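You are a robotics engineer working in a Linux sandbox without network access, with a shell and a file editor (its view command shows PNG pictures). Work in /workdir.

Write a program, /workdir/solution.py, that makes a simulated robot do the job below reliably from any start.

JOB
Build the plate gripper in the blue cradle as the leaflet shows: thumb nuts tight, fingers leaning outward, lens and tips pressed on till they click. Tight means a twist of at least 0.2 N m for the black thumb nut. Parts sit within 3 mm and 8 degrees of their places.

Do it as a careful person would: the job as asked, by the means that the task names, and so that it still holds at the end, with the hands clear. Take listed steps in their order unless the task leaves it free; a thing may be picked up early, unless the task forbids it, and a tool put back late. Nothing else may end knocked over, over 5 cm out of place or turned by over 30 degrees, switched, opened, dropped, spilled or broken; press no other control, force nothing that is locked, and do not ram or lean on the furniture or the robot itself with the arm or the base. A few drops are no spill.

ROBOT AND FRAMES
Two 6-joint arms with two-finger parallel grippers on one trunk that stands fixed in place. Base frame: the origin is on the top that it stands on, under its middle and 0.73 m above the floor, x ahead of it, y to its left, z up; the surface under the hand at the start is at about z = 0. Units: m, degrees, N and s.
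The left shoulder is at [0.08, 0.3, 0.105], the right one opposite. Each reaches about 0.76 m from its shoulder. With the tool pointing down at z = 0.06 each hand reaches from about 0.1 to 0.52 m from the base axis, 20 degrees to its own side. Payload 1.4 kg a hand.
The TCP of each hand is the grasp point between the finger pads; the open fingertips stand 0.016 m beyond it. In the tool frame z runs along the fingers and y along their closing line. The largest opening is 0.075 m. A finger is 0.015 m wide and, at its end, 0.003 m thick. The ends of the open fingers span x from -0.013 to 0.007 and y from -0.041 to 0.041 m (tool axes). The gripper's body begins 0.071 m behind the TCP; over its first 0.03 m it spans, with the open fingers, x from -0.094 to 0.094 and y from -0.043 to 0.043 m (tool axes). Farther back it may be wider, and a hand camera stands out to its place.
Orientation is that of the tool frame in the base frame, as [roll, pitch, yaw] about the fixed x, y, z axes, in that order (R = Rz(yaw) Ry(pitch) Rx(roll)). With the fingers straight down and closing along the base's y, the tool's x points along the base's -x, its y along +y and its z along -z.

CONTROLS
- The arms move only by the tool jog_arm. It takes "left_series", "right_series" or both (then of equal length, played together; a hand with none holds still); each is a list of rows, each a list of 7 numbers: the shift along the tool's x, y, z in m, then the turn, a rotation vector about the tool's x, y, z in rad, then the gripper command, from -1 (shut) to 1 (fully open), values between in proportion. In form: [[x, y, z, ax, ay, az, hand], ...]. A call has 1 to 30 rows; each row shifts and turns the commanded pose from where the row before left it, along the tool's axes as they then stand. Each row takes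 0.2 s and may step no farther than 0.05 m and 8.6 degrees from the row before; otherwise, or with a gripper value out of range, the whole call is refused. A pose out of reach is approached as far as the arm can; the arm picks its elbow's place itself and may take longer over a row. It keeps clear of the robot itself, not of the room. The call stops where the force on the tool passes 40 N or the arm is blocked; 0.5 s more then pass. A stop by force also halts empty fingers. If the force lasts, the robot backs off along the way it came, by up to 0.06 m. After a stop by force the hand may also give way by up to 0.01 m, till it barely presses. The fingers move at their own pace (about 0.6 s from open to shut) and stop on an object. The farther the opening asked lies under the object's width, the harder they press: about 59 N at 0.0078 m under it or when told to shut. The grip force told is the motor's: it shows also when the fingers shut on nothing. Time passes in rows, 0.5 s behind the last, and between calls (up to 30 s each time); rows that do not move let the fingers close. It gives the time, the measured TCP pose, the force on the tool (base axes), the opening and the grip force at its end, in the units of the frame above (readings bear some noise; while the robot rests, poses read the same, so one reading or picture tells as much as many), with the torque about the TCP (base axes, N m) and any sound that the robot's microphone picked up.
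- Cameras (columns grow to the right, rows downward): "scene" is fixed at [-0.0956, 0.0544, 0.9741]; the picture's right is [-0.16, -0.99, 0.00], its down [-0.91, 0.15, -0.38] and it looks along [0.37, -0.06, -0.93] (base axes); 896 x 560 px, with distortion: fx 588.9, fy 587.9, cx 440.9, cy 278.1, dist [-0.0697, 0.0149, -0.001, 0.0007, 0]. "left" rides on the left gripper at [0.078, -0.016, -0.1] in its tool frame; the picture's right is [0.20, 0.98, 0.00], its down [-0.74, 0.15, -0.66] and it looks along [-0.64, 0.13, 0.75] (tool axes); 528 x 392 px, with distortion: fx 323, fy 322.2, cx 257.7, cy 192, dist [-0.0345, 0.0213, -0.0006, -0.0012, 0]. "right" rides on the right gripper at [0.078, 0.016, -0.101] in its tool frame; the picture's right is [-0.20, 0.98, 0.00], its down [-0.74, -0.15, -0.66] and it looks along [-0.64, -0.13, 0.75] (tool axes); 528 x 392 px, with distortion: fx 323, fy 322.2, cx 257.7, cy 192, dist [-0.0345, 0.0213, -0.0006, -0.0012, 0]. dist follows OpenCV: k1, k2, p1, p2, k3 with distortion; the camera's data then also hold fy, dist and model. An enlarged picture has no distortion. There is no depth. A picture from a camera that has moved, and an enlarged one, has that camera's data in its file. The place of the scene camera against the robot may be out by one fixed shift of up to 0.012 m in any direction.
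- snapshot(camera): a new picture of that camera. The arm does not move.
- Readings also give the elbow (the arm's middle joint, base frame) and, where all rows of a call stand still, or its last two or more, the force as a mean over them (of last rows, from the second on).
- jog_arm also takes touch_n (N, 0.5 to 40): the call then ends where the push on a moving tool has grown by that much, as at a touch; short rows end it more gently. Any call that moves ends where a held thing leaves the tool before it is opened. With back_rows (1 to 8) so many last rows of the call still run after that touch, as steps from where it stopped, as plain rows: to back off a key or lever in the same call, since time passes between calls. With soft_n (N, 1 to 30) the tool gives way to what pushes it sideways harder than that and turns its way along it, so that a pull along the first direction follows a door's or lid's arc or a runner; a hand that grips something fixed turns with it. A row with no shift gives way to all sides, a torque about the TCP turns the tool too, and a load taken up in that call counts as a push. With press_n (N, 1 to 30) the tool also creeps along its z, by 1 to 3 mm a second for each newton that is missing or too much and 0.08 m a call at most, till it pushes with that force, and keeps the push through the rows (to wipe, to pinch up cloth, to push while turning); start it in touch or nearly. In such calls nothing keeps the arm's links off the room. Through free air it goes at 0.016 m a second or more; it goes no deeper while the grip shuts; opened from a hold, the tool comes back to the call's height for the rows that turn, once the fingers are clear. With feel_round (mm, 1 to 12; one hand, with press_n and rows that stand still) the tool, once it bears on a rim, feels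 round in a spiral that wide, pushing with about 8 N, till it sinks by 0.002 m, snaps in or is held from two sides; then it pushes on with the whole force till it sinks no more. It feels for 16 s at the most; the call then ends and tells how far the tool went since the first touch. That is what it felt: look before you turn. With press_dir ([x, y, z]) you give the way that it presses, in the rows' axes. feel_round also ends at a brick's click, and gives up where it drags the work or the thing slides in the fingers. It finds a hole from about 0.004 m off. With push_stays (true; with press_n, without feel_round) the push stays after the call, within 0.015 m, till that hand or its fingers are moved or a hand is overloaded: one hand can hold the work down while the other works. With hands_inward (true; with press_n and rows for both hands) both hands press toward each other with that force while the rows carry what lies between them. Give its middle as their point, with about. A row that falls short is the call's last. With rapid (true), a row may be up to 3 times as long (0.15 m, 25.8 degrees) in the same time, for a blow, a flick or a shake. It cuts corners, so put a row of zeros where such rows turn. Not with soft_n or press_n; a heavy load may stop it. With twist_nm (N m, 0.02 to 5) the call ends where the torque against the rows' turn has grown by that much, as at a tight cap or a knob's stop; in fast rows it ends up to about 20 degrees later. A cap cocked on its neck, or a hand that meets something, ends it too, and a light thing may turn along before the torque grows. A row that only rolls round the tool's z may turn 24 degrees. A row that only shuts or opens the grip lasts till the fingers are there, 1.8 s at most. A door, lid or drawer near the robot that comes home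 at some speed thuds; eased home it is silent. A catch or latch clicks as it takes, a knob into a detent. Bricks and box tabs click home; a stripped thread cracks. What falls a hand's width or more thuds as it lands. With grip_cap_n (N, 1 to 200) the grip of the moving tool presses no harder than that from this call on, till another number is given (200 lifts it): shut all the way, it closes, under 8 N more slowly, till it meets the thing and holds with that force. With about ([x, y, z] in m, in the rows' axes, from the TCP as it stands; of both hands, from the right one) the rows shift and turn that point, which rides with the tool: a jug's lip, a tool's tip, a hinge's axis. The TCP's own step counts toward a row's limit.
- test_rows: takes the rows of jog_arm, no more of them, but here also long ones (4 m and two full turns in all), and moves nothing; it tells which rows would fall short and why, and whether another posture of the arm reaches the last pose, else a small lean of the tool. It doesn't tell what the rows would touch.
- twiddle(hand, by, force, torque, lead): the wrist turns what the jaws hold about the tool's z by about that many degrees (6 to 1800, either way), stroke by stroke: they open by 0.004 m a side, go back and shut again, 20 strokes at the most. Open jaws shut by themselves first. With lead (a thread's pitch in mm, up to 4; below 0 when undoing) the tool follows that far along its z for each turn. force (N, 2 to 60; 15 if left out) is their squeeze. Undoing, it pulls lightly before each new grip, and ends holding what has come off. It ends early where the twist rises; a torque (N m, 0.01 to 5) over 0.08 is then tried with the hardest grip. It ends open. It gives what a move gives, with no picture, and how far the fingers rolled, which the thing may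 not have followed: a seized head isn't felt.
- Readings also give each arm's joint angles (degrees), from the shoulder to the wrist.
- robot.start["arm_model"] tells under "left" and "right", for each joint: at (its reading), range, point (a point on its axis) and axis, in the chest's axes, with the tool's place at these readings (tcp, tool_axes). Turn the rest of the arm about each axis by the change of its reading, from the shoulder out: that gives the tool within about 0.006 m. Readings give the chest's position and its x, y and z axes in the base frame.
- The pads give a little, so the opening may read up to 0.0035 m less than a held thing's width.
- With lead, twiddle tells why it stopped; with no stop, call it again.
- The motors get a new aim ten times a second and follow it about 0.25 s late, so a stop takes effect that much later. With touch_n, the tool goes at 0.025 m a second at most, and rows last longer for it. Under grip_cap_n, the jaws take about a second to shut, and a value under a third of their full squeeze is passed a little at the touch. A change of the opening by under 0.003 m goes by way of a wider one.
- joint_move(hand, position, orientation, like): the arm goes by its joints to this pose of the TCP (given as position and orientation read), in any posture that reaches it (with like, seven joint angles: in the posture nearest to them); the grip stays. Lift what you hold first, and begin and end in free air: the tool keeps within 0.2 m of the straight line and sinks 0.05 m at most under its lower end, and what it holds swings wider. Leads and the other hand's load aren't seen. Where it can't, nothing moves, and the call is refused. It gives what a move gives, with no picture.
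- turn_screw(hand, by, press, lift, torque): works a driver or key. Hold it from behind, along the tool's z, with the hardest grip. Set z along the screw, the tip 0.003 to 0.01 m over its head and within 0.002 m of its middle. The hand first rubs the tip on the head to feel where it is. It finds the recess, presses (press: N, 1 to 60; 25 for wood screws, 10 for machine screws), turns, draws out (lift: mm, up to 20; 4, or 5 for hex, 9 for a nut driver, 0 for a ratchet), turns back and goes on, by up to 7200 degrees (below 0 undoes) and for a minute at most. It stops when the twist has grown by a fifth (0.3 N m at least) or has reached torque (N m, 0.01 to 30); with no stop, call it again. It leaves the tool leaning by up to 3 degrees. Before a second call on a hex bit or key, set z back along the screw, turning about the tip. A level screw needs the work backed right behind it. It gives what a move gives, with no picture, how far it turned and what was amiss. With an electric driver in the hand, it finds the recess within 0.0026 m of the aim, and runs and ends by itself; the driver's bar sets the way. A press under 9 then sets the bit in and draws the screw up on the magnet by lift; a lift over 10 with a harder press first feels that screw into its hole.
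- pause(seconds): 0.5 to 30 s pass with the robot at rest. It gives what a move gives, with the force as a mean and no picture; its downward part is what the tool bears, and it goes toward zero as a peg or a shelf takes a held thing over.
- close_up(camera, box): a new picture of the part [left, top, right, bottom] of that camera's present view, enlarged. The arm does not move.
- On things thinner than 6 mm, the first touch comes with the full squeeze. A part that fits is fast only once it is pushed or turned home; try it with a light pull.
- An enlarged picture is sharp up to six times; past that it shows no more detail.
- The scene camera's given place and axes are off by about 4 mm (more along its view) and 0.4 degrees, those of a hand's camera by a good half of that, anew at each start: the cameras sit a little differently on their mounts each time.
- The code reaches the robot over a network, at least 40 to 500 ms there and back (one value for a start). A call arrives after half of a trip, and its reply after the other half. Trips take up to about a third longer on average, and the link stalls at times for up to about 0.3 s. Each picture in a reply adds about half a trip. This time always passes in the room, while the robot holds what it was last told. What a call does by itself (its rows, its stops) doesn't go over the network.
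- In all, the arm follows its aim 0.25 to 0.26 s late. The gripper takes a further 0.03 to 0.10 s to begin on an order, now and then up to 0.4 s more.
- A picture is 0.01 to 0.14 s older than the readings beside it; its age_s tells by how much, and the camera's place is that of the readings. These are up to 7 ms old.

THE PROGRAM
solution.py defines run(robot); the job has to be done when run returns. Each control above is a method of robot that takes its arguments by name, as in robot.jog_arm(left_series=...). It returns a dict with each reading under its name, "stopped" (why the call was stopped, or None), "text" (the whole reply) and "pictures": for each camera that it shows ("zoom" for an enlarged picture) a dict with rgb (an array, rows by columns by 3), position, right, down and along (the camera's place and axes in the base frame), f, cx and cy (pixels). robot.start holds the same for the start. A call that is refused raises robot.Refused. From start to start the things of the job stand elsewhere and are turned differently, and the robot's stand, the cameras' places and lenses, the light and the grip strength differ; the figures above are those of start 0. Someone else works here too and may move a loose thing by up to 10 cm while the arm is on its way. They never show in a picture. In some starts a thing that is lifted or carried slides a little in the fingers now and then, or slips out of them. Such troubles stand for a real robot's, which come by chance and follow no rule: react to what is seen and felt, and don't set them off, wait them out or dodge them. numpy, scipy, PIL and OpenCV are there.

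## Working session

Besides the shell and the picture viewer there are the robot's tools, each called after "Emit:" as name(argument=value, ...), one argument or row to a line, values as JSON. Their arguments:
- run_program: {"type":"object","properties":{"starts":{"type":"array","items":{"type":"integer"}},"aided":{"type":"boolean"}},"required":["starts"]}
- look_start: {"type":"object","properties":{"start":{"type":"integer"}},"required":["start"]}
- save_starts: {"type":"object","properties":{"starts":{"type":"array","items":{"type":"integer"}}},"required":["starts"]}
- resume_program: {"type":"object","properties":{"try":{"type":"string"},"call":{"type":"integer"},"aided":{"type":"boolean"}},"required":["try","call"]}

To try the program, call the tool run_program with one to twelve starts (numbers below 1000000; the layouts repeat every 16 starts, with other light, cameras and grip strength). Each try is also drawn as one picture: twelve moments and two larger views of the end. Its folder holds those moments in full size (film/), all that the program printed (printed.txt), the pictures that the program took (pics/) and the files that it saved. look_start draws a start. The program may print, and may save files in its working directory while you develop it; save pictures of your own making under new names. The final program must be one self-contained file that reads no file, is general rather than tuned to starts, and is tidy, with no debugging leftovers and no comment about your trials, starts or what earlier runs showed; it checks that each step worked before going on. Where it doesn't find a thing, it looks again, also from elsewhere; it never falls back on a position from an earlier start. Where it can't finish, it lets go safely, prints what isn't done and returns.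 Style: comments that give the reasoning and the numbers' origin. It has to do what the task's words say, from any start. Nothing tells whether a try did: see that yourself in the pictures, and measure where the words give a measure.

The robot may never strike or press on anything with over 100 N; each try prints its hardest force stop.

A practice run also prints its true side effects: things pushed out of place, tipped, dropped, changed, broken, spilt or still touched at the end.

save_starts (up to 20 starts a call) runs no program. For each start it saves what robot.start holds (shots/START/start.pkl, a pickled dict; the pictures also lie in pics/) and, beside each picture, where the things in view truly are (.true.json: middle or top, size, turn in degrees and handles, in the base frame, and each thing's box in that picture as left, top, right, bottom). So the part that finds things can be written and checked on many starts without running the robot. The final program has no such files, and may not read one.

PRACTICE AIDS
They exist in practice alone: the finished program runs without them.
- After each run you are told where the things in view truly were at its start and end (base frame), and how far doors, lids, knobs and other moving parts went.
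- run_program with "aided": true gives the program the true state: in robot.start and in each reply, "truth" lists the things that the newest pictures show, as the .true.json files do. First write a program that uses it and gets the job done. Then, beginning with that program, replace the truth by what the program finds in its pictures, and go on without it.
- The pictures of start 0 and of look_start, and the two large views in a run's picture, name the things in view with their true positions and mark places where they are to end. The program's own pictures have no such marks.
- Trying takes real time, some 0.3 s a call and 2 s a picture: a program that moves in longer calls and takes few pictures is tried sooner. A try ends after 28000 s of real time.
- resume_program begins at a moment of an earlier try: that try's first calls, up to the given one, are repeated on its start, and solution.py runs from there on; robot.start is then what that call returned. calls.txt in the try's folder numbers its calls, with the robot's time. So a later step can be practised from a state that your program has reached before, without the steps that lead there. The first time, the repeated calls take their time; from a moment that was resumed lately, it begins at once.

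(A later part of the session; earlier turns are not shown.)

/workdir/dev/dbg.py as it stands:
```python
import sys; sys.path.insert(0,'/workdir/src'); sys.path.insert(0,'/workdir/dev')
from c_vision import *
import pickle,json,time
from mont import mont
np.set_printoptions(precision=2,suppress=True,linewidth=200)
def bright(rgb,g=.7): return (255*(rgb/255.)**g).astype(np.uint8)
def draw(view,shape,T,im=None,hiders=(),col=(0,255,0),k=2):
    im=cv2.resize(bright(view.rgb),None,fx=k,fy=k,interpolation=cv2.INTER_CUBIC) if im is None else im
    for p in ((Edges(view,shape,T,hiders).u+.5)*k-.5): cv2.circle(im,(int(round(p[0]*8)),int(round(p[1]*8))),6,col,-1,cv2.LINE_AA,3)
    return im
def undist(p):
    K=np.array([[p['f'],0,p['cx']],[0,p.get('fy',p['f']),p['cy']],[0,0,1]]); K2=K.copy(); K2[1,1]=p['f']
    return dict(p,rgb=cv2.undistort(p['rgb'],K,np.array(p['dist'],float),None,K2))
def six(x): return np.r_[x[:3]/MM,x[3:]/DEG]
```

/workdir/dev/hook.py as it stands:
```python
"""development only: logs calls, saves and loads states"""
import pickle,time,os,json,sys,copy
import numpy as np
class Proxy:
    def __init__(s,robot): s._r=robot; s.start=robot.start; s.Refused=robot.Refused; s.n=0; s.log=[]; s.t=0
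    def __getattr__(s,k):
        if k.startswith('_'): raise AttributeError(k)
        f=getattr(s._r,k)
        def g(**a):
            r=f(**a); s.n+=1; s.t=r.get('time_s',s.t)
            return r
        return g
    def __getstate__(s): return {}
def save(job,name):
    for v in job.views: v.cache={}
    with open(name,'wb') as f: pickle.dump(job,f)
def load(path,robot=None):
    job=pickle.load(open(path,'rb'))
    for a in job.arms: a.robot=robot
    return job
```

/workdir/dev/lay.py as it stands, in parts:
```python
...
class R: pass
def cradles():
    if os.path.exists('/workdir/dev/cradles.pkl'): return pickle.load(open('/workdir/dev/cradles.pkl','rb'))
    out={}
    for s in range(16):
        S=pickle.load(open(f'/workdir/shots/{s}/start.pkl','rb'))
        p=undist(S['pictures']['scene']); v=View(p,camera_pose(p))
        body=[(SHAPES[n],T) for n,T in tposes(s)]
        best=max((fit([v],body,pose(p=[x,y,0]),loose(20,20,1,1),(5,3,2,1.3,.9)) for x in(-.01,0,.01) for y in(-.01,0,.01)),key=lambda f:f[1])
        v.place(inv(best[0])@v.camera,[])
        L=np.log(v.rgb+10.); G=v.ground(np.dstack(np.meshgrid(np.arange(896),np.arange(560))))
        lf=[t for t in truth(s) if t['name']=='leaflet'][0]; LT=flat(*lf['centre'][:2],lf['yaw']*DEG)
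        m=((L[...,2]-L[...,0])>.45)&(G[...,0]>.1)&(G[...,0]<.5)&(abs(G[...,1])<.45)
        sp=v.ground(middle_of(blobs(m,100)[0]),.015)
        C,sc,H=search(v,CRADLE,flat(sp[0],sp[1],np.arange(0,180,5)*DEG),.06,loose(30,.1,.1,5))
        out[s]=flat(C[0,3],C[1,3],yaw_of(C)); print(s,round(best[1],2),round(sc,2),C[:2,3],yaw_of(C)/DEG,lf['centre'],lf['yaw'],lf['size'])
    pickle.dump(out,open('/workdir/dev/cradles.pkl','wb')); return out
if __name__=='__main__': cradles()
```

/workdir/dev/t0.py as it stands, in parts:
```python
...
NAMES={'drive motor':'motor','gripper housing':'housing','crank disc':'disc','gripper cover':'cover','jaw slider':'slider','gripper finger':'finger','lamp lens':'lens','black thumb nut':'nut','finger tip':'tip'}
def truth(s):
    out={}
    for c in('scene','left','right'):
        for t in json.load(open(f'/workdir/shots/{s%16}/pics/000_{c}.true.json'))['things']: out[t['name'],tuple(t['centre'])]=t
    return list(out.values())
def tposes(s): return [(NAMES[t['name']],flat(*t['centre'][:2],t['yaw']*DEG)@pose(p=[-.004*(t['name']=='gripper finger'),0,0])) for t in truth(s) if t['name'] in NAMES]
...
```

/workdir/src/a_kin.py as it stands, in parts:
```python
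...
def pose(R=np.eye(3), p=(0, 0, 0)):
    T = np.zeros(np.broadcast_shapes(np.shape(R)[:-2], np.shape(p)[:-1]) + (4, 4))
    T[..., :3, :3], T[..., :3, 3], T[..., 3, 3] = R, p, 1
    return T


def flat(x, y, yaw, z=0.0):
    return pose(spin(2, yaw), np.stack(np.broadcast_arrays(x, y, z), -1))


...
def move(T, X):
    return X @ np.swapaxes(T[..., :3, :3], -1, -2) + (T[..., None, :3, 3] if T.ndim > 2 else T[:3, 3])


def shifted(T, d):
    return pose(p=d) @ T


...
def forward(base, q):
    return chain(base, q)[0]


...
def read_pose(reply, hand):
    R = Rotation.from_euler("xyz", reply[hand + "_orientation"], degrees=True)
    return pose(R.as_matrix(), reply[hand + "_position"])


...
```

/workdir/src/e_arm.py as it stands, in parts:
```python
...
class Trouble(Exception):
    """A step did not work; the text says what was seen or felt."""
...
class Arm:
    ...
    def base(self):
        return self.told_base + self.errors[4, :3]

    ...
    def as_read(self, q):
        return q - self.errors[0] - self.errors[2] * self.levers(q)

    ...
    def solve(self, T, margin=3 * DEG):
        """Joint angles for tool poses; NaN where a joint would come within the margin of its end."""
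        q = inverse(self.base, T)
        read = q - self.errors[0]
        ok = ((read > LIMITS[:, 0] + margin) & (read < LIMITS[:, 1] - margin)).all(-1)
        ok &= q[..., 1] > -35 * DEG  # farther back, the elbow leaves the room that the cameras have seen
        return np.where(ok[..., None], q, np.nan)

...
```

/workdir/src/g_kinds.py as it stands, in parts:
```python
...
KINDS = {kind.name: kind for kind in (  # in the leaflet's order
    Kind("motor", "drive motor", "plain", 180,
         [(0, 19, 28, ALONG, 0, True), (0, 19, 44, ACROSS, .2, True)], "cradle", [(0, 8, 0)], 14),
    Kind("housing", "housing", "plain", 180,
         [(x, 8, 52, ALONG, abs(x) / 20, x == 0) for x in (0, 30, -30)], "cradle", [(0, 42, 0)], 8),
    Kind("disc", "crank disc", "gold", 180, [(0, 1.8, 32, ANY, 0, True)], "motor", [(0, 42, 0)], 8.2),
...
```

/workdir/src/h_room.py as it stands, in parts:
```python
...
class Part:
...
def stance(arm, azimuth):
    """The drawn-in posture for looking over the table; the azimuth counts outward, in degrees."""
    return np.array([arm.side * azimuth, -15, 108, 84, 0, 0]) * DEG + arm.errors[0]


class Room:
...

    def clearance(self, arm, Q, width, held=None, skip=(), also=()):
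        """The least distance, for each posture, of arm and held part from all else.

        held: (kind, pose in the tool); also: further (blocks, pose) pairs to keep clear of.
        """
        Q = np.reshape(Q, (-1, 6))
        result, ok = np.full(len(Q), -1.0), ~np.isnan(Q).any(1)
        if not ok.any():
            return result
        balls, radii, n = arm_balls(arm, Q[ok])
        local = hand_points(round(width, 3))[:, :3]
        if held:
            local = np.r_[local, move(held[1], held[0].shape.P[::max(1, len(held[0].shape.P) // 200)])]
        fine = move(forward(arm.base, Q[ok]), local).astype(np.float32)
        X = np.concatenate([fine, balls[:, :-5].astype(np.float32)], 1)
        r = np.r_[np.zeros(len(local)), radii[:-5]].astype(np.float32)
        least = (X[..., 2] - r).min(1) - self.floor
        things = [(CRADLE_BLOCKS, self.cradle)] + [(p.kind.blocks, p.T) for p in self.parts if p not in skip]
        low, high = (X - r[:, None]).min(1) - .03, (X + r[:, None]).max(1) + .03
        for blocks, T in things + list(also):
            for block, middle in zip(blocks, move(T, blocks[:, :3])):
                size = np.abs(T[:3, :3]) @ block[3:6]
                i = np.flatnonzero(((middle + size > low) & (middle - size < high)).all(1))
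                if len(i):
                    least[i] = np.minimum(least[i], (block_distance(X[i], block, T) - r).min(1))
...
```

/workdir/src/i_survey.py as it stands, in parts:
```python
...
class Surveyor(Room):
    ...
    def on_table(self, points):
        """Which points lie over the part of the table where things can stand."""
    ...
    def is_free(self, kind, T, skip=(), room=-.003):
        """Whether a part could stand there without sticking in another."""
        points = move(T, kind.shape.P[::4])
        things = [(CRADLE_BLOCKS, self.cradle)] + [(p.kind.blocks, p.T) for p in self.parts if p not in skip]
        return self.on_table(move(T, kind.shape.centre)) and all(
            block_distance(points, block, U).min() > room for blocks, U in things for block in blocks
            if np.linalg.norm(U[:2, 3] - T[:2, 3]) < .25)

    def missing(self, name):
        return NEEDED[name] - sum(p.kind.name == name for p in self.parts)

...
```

```bash
cd /workdir/src; python - <<'E'
s=open('h_room.py').read()
s=s.replace('''    def clearance(self, arm, Q, width, held=None, skip=(), also=()):''','''    def clearance(self, arm, Q, width, held=None, skip=(), also=(), floor=None):''')
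s=s.replace("least = (X[..., 2] - r).min(1) - self.floor","least = (X[..., 2] - r).min(1) - (self.floor if floor is None else floor)")
open('h_room.py','w').write(s)
E
cat > j_plan.py <<'E'
from i_survey import *  # build: skip


# ----------------------------------------------------------------------------
# Choosing a hand and a grasp that suit both where a part is and where it goes
# ----------------------------------------------------------------------------

HOVER = 8 * MM  # over the first touch, for the first look at a seat
TAKE_GAPS, LEAVE_GAPS = (7 * MM, 4.5 * MM, 2.5 * MM), (3.5 * MM, 2 * MM)  # between each open jaw and the part


class Plan:
    """target is the part's pose at its destination; opening and release are the widths at both ends."""

    def __init__(self, cost, arm, part, grasp, opening, target, release):
        self.cost, self.arm, self.part, self.grasp = cost, arm, part, grasp
        self.opening, self.target, self.release = opening, target, release


class Planner(Surveyor):
    def ratings(self, arm, part, T, grasps, gaps, lift):
        """For each grasp of the part at the pose T: its cost (infinite if it cannot be done) and opening."""
        tools = T @ np.array([g.G for g in grasps])
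        Q = arm.solve(shifted(tools[:, None], np.linspace(0, lift, 4)[:, None] * EZ), 4 * DEG)
        widths = np.array([g.width for g in grasps])
        costs, openings = np.full(len(grasps), np.inf), widths.copy()
        reachable = ~np.isnan(Q).any((1, 2))
        for width, space in itertools.product(set(widths), gaps):
            i = np.flatnonzero(reachable & (widths == width) & (costs > .3))
            opening = min(width + 2 * space, FULL_OPENING)
            room = self.clearance(arm, Q[i], opening, skip=[part], floor=-1).reshape(-1, 4).min(1)
            own = self.clearance(arm, Q[i, 0], opening, skip=[part], also=[(part.kind.blocks, T)], floor=0)
            cost = (np.maximum(7 - room / MM, 0) / 3.5) ** 2 + (gaps[0] - space) / (4 * MM)
            better = (room > 1.2 * MM) & (own > .9 * MM) & (cost < costs[i])
            costs[i[better]], openings[i[better]] = cost[better], opening
        # A stretched arm is soft, and a joint near its end leaves no room for corrections.
        read = np.nan_to_num(Q) - arm.errors[0]
        spare = np.minimum(read - LIMITS[:, 0], LIMITS[:, 1] - read).min((1, 2)) / DEG
        radius = np.linalg.norm(tools[:, :2, 3] - arm.base[:2], axis=1)
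        costs += (np.maximum(10 - spare, 0) / 8) ** 2 + (np.maximum(radius - .35, 0) / .2) ** 2
        return costs + (read[:, 0, 4] / (70 * DEG)) ** 2 + (read[:, 0, 5] / (250 * DEG)) ** 2, openings

    def takings(self, arm, part, T):
        return self.ratings(arm, part, T, part.kind.grasps, TAKE_GAPS, part.kind.height + .004)

    def leavings(self, arm, part, T, mounting):
        """The best grasp of each family for leaving the part at T: family -> (cost, grasp, opening)."""
        kind = part.kind
        grasps = [g for g in kind.grasps if g.fits or not mounting]
        costs, openings = self.ratings(arm, part, T, grasps, LEAVE_GAPS, max(kind.entry + HOVER, .02))
        best = {}
        for i in np.argsort(-costs):
            if costs[i] < np.inf:
                best[grasps[i].family] = costs[i] + grasps[i].cost, grasps[i], openings[i]
        return best

    def plans(self, arm, part, takings, T, leavings):
        plans = []
        for grasp, cost, opening in zip(part.kind.grasps, *takings):
            if cost < np.inf and grasp.family in leavings:
                more, last, release = leavings[grasp.family]
                plans.append(Plan(cost * .6 + more, arm, part, grasp, opening, T @ last.G @ inv(grasp.G), release))
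        return plans

    def plan(self, part, seat):
        """The best way to the seat, or else to a free spot from which there is a good one: (plan, is direct)."""
        takings = {arm: self.takings(arm, part, part.T) for arm in self.arms}
        at_seat = {arm: self.leavings(arm, part, seat, True) for arm in self.arms}

        def cheapest(plans):
            return min(plans, key=lambda plan: plan.cost, default=Plan(np.inf, *[None] * 6))

        direct = cheapest(p for arm in self.arms for p in self.plans(arm, part, takings[arm], seat, at_seat[arm]))
        best = (direct.cost, direct, True)
        for i, T in enumerate(self.spots(part) if direct.cost > DETOUR + 1 else []):
            first = cheapest(p for arm in self.arms if takings[arm][0].min() < np.inf
                             for p in self.plans(arm, part, takings[arm], T, self.leavings(arm, part, T, False)))
            if first.cost < np.inf:
                second = cheapest(p for arm in self.arms if at_seat[arm]
                                  for p in self.plans(arm, part, self.takings(arm, part, T), seat, at_seat[arm]))
                best = min(best, (DETOUR + .3 * first.cost + second.cost, first, False), key=lambda b: b[0])
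            if best[0] < DETOUR + 1 + i / 4:  # the longer the search, the less choosy
                break
        if best[0] == np.inf:
            raise Trouble("neither hand can bring the %s to its place" % part.kind.title)
        return best[1:]

    def spots(self, part):
        """Poses on bare table, with 25 mm round the part, the handiest first."""
        spots = GRID[::8, ::8].reshape(-1, 3)
        radii = np.sort([np.linalg.norm(spots - arm.base, axis=1) for arm in self.arms], 0)
        order = np.abs(radii[0] - .28) + .6 * np.maximum(radii[1] - .42, 0)
        order += .15 * np.linalg.norm(spots - part.T[:3, 3], axis=1)
        turns = itertools.cycle(np.arange(0, 360, 15)[np.arange(24) * 7 % 24] * DEG)
        poses = (flat(*spots[i, :2], next(turns)) for i in np.argsort(order)[:150] for _ in range(2))
        free = (T for T in poses if self.on_table(move(T, 1.4 * part.kind.shape.corners)).all()
                and self.is_free(part.kind, T, [part], .025))
        return itertools.islice(free, 40)


DETOUR = 3.5  # the cost of putting a part down on the way
E
cd ../dev; cat > p0.py <<'E'
from lay import *
from j_plan import *
def room(s,seed=0):
    rng=np.random.default_rng(seed*100+s)
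    r=R(); r.start=pickle.load(open(f'/workdir/shots/{s}/start.pkl','rb')); job=Planner(r)
    for a in job.arms:
        a.errors[0]=rng.normal(size=6)*np.array([.5,.7,.5,0,.7,1])*DEG; a.errors[0,3]=rng.choice([-1,1])*rng.uniform(2,6)*DEG
        a.errors[4,:3]=forward(a.told_base,a.home)[:3,3]-forward(a.told_base,a.home+a.errors[0])[:3,3]
        put(a,stance(a,35))
    job.cradle=cradles()[s]; lf=[t for t in truth(s) if t['name']=='leaflet'][0]
    job.leaflet=flat(*lf['centre'][:2],(lf['yaw']+90)*DEG)@pose(p=[-.0965,0,0])
    n=job.leaflet[:2,0]; job.outline=np.array([[*n,-n@job.leaflet[:2,3]-.2],[-1,0,-.3]])
    job.parts=[Part(KINDS[n],T) for n,T in tposes(s)]
    return job
def put(a,q):
    T=forward(a.told_base,a.as_read(q)); a.command=a.as_read(q)
    a.reply=dict(a.reply); a.reply[a.hand+'_position']=T[:3,3]; a.reply[a.hand+'_orientation']=Rotation.from_matrix(T[:3,:3]).as_euler('xyz',degrees=True)
if __name__=='__main__':
  for s in map(int,sys.argv[2:]):
    job=room(s,int(sys.argv[1])); out=[]; t0=time.time()
    for kind in KINDS.values():
        belows=[None] if kind.below=='cradle' else [p for p in job.parts if p.kind.name==kind.below]
        for b in belows:
            for seat in kind.seats:
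                S=(job.cradle if b is None else b.T)@seat
                part=min((p for p in job.parts if p.kind is kind and not p.seat),key=lambda p:np.linalg.norm(p.T[:3,3]-S[:3,3])); txt=kind.name[:3]
                for k in range(3):
                    try: plan,direct=job.plan(part,S)
                    except Trouble: txt+=':FAIL'; break
                    txt+=':%s%d/%d(%.1f)'%(plan.arm.hand[0],plan.grasp.family[0],plan.grasp.family[1],plan.cost); part.T=plan.target
                    if direct: break
                part.T=S; part.seat=(b,0); out.append(txt)
    print(s,'%.0fs'%(time.time()-t0),' '.join(out))
E
(python p0.py 0 0 1 2 3 4 5 6 7 > /tmp/a.txt &  python p0.py 0 8 9 10 11 12 13 14 15 > /tmp/b.txt; wait); cat /tmp/a.txt /tmp/b.txt
```

```text
0 25s mot:r0/8(0.5) hou:l0/16(0.6) dis:r0/16(2.8) sli:r0/8(0.2) sli:r0/8(0.2) cov:r0/8(0.1) nut:l0/8(0.4) nut:r0/8(0.3) len:r0/-12(1.2) fin:r1/8(0.9) fin:r0/8(0.1) tip:r0/8(0.4) tip:r0/8(0.3)
8 21s mot:r1/8(0.7) hou:r0/8(0.1) dis:r0/8(2.3) sli:r0/16(0.7) sli:r1/40(4.4):r0/8(0.1) cov:r0/8(0.0) nut:r0/8(0.3) nut:r0/8(0.5) len:r0/16(0.9) fin:r0/16(0.6) fin:r0/16(0.6) tip:r0/24(1.9) tip:r0/16(1.2)Traceback (most recent call last):
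  File "/workdir/dev/p0.py", line 26, in <module>
    part=min((p for p in job.parts if p.kind is kind and not p.seat),key=lambda p:np.linalg.norm(p.T[:3,3]-S[:3,3])); txt=kind.name[:3]
ValueError: min() iterable argument is empty
Traceback (most recent call last):
  File "/workdir/dev/p0.py", line 26, in <module>
    part=min((p for p in job.parts if p.kind is kind and not p.seat),key=lambda p:np.linalg.norm(p.T[:3,3]-S[:3,3])); txt=kind.name[:3]
ValueError: min() iterable argument is empty
```

```bash
cd /workdir/dev; python - <<'E'
from t0 import *
import collections
for s in range(16):
    c=collections.Counter(n for n,T in tposes(s)); print(s,{k:c[k]-v for k,v in NEEDED.items() if c[k]!=v},[t['name'] for t in truth(s) if t['name'] not in NAMES])
E
```

```text
0 {} ['leaflet']
1 {'motor': -1} ['leaflet']
2 {} ['leaflet']
3 {} ['leaflet']
4 {'lens': -1} ['leaflet', 'solvent bottle', 'level probe', 'teach pin']
5 {} ['leaflet']
6 {'slider': -1} ['level probe', 'leaflet', 'teach pin', 'solvent bottle']
7 {'disc': -1, 'tip': -1} ['level probe', 'teach pin', 'leaflet', 'solvent bottle', 'standard vial']
8 {} ['leaflet']
9 {'tip': -1} ['level probe', 'teach pin', 'leaflet', 'solvent bottle']
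10 {'motor': -1, 'slider': -1} ['leaflet']
11 {} ['solvent bottle', 'leaflet']
12 {'tip': -1} ['leaflet']
13 {} ['leaflet']
14 {} ['leaflet']
15 {} ['leaflet', 'level probe', 'teach pin']
```

```bash
cd /workdir/dev; python - <<'E'
s=open('p0.py').read()
s=s.replace("    return job\n","    for i,n in enumerate(n for n in NEEDED if job.missing(n)>0): job.parts.append(Part(KINDS[n],flat(.2,.38-.76*i,1.)))\n    return job\n")
open('p0.py','w').write(s)
E
(python p0.py 0 1 2 3 4 5 6 7 > /tmp/a.txt &  python p0.py 0 9 10 11 12 13 14 15 > /tmp/b.txt; wait); cat /tmp/a.txt /tmp/b.txt
```

```text
1 42s mot:l0/8(0.4) hou:r0/8(0.2) dis:l0/8(2.6) sli:l0/8(0.1) sli:r1/8(0.3) cov:r0/8(0.0) nut:l0/8(0.4) nut:l0/16(0.9) len:r0/8(0.4) fin:r0/8(0.0) fin:r0/-12(0.8):l0/16(0.6) tip:r0/16(0.6) tip:r0/8(0.5)
2 75s mot:l0/8(0.5) hou:r0/8(0.2) dis:l0/0(0.2):l0/8(2.3) sli:l1/8(0.3) sli:l1/8(0.5) cov:r0/8(0.1) nut:l0/8(0.3) nut:l0/16(1.0) len:r0/8(0.4) fin:r0/8(0.1):l0/8(0.3) fin:r0/0(0.4):r0/8(0.3) tip:r0/16(0.6) tip:r0/24(1.1)
3 21s mot:r0/8(0.5) hou:r0/8(0.3) dis:r0/8(2.3) sli:r0/8(0.1) sli:r0/48(4.8):r1/8(0.4) cov:r0/32(2.3) nut:r0/16(0.9) nut:r0/16(0.8) len:r0/8(0.6) fin:r2/8(2.1):r0/16(0.5) fin:FAIL tip:r0/24(1.7) tip:r0/16(1.1)
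4 32s mot:l0/8(0.4) hou:r0/8(0.1) dis:FAIL sli:r0/8(0.1) sli:l0/8(0.2) cov:r0/8(0.0) nut:l0/8(0.3) nut:l0/16(0.9) len:l0/8(0.4) fin:r0/8(0.0) fin:r0/8(0.1) tip:r0/8(0.3) tip:r0/8(0.2)
5 38s mot:l0/24(1.9) hou:r0/16(0.6) dis:l0/32(5.1) sli:r1/8(0.2) sli:r1/8(0.2) cov:r0/8(0.1) nut:r0/8(0.4) nut:r0/16(0.8) len:r0/8(0.4) fin:r0/8(0.1) fin:r0/8(0.1) tip:r0/16(0.7) tip:r0/16(0.7)
6 32s mot:l0/8(0.5) hou:l0/8(0.1) dis:l0/8(2.3) sli:l1/8(0.2) sli:r1/8(0.2) cov:r0/8(0.1) nut:l0/8(0.3) nut:r0/8(0.6) len:l0/8(0.7) fin:r0/8(0.1) fin:r0/32(2.0) tip:r0/8(0.3) tip:r0/16(0.6)
7 25s mot:l0/8(0.5) hou:l0/8(0.1) dis:l0/8(2.3) sli:r0/16(0.5) sli:l1/8(0.3) cov:r0/8(0.0) nut:l0/8(0.3) nut:l0/16(0.9) len:l0/8(0.5) fin:r0/8(0.3) fin:r0/8(0.1) tip:r0/24(1.0) tip:r0/16(0.6)
9 26s mot:l0/8(0.4) hou:l0/8(0.1) dis:l0/8(2.3) sli:r0/8(0.1) sli:r0/8(0.1) cov:r0/8(0.0) nut:l0/8(0.3) nut:l0/16(0.8) len:r0/8(0.4) fin:r0/8(0.2) fin:r0/8(0.1) tip:r0/8(0.3) tip:l0/8(0.3)
10 32s mot:l0/16(1.1) hou:r0/8(0.1) dis:r0/24(3.6) sli:r0/8(0.2) sli:r0/8(0.7) cov:r0/8(0.1) nut:r0/8(0.3) nut:r0/16(1.0) len:r0/8(0.5) fin:r1/0(1.5):r0/16(0.3) fin:r0/8(0.1) tip:r0/8(0.2) tip:r0/8(0.3)
11 24s mot:l0/8(0.4) hou:l0/8(0.1) dis:l0/8(2.3) sli:l1/8(0.3) sli:l0/0(0.5) cov:r0/16(0.5) nut:l0/8(0.3) nut:l0/8(0.4) len:l0/8(0.5) fin:l0/8(0.2) fin:r0/24(1.2) tip:l0/8(0.2) tip:l0/8(0.3)
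12 33s mot:l0/8(0.5) hou:r0/8(0.1) dis:l0/8(2.3) sli:r0/8(0.2) sli:l0/8(0.3) cov:r0/8(0.0) nut:l0/8(0.3) nut:r0/8(0.6) len:r0/8(0.5) fin:r0/8(0.1) fin:r0/8(0.2) tip:r0/16(0.5) tip:l0/16(0.9)
13 31s mot:r0/8(0.4) hou:r0/8(0.1) dis:r0/8(2.4) sli:r0/8(0.1) sli:r0/8(0.3) cov:r0/8(0.1) nut:r0/8(0.3) nut:r0/24(1.6) len:r0/24(1.6) fin:r0/8(0.5) fin:r0/32(2.3):r0/0(0.3) tip:r0/16(1.1) tip:FAIL
14 32s mot:r0/8(0.5) hou:r0/8(0.1) dis:r0/8(2.3) sli:r0/8(0.2) sli:r1/32(2.3) cov:r0/8(0.0) nut:r0/8(0.3) nut:r0/16(1.0) len:r0/8(0.4) fin:r0/0(0.2) fin:r2/8(2.1):r0/8(0.2) tip:r0/8(0.3) tip:r0/8(0.6)
15 44s mot:l0/8(0.4) hou:l0/8(0.1) dis:l0/8(2.3) sli:l1/8(0.2) sli:r0/8(0.1) cov:r0/8(0.1) nut:l0/8(0.3) nut:r0/8(0.3) len:r0/8(0.4) fin:r0/0(0.6):l0/0(0.2) fin:r0/8(0.2) tip:r0/16(0.6) tip:l0/16(0.8)
```

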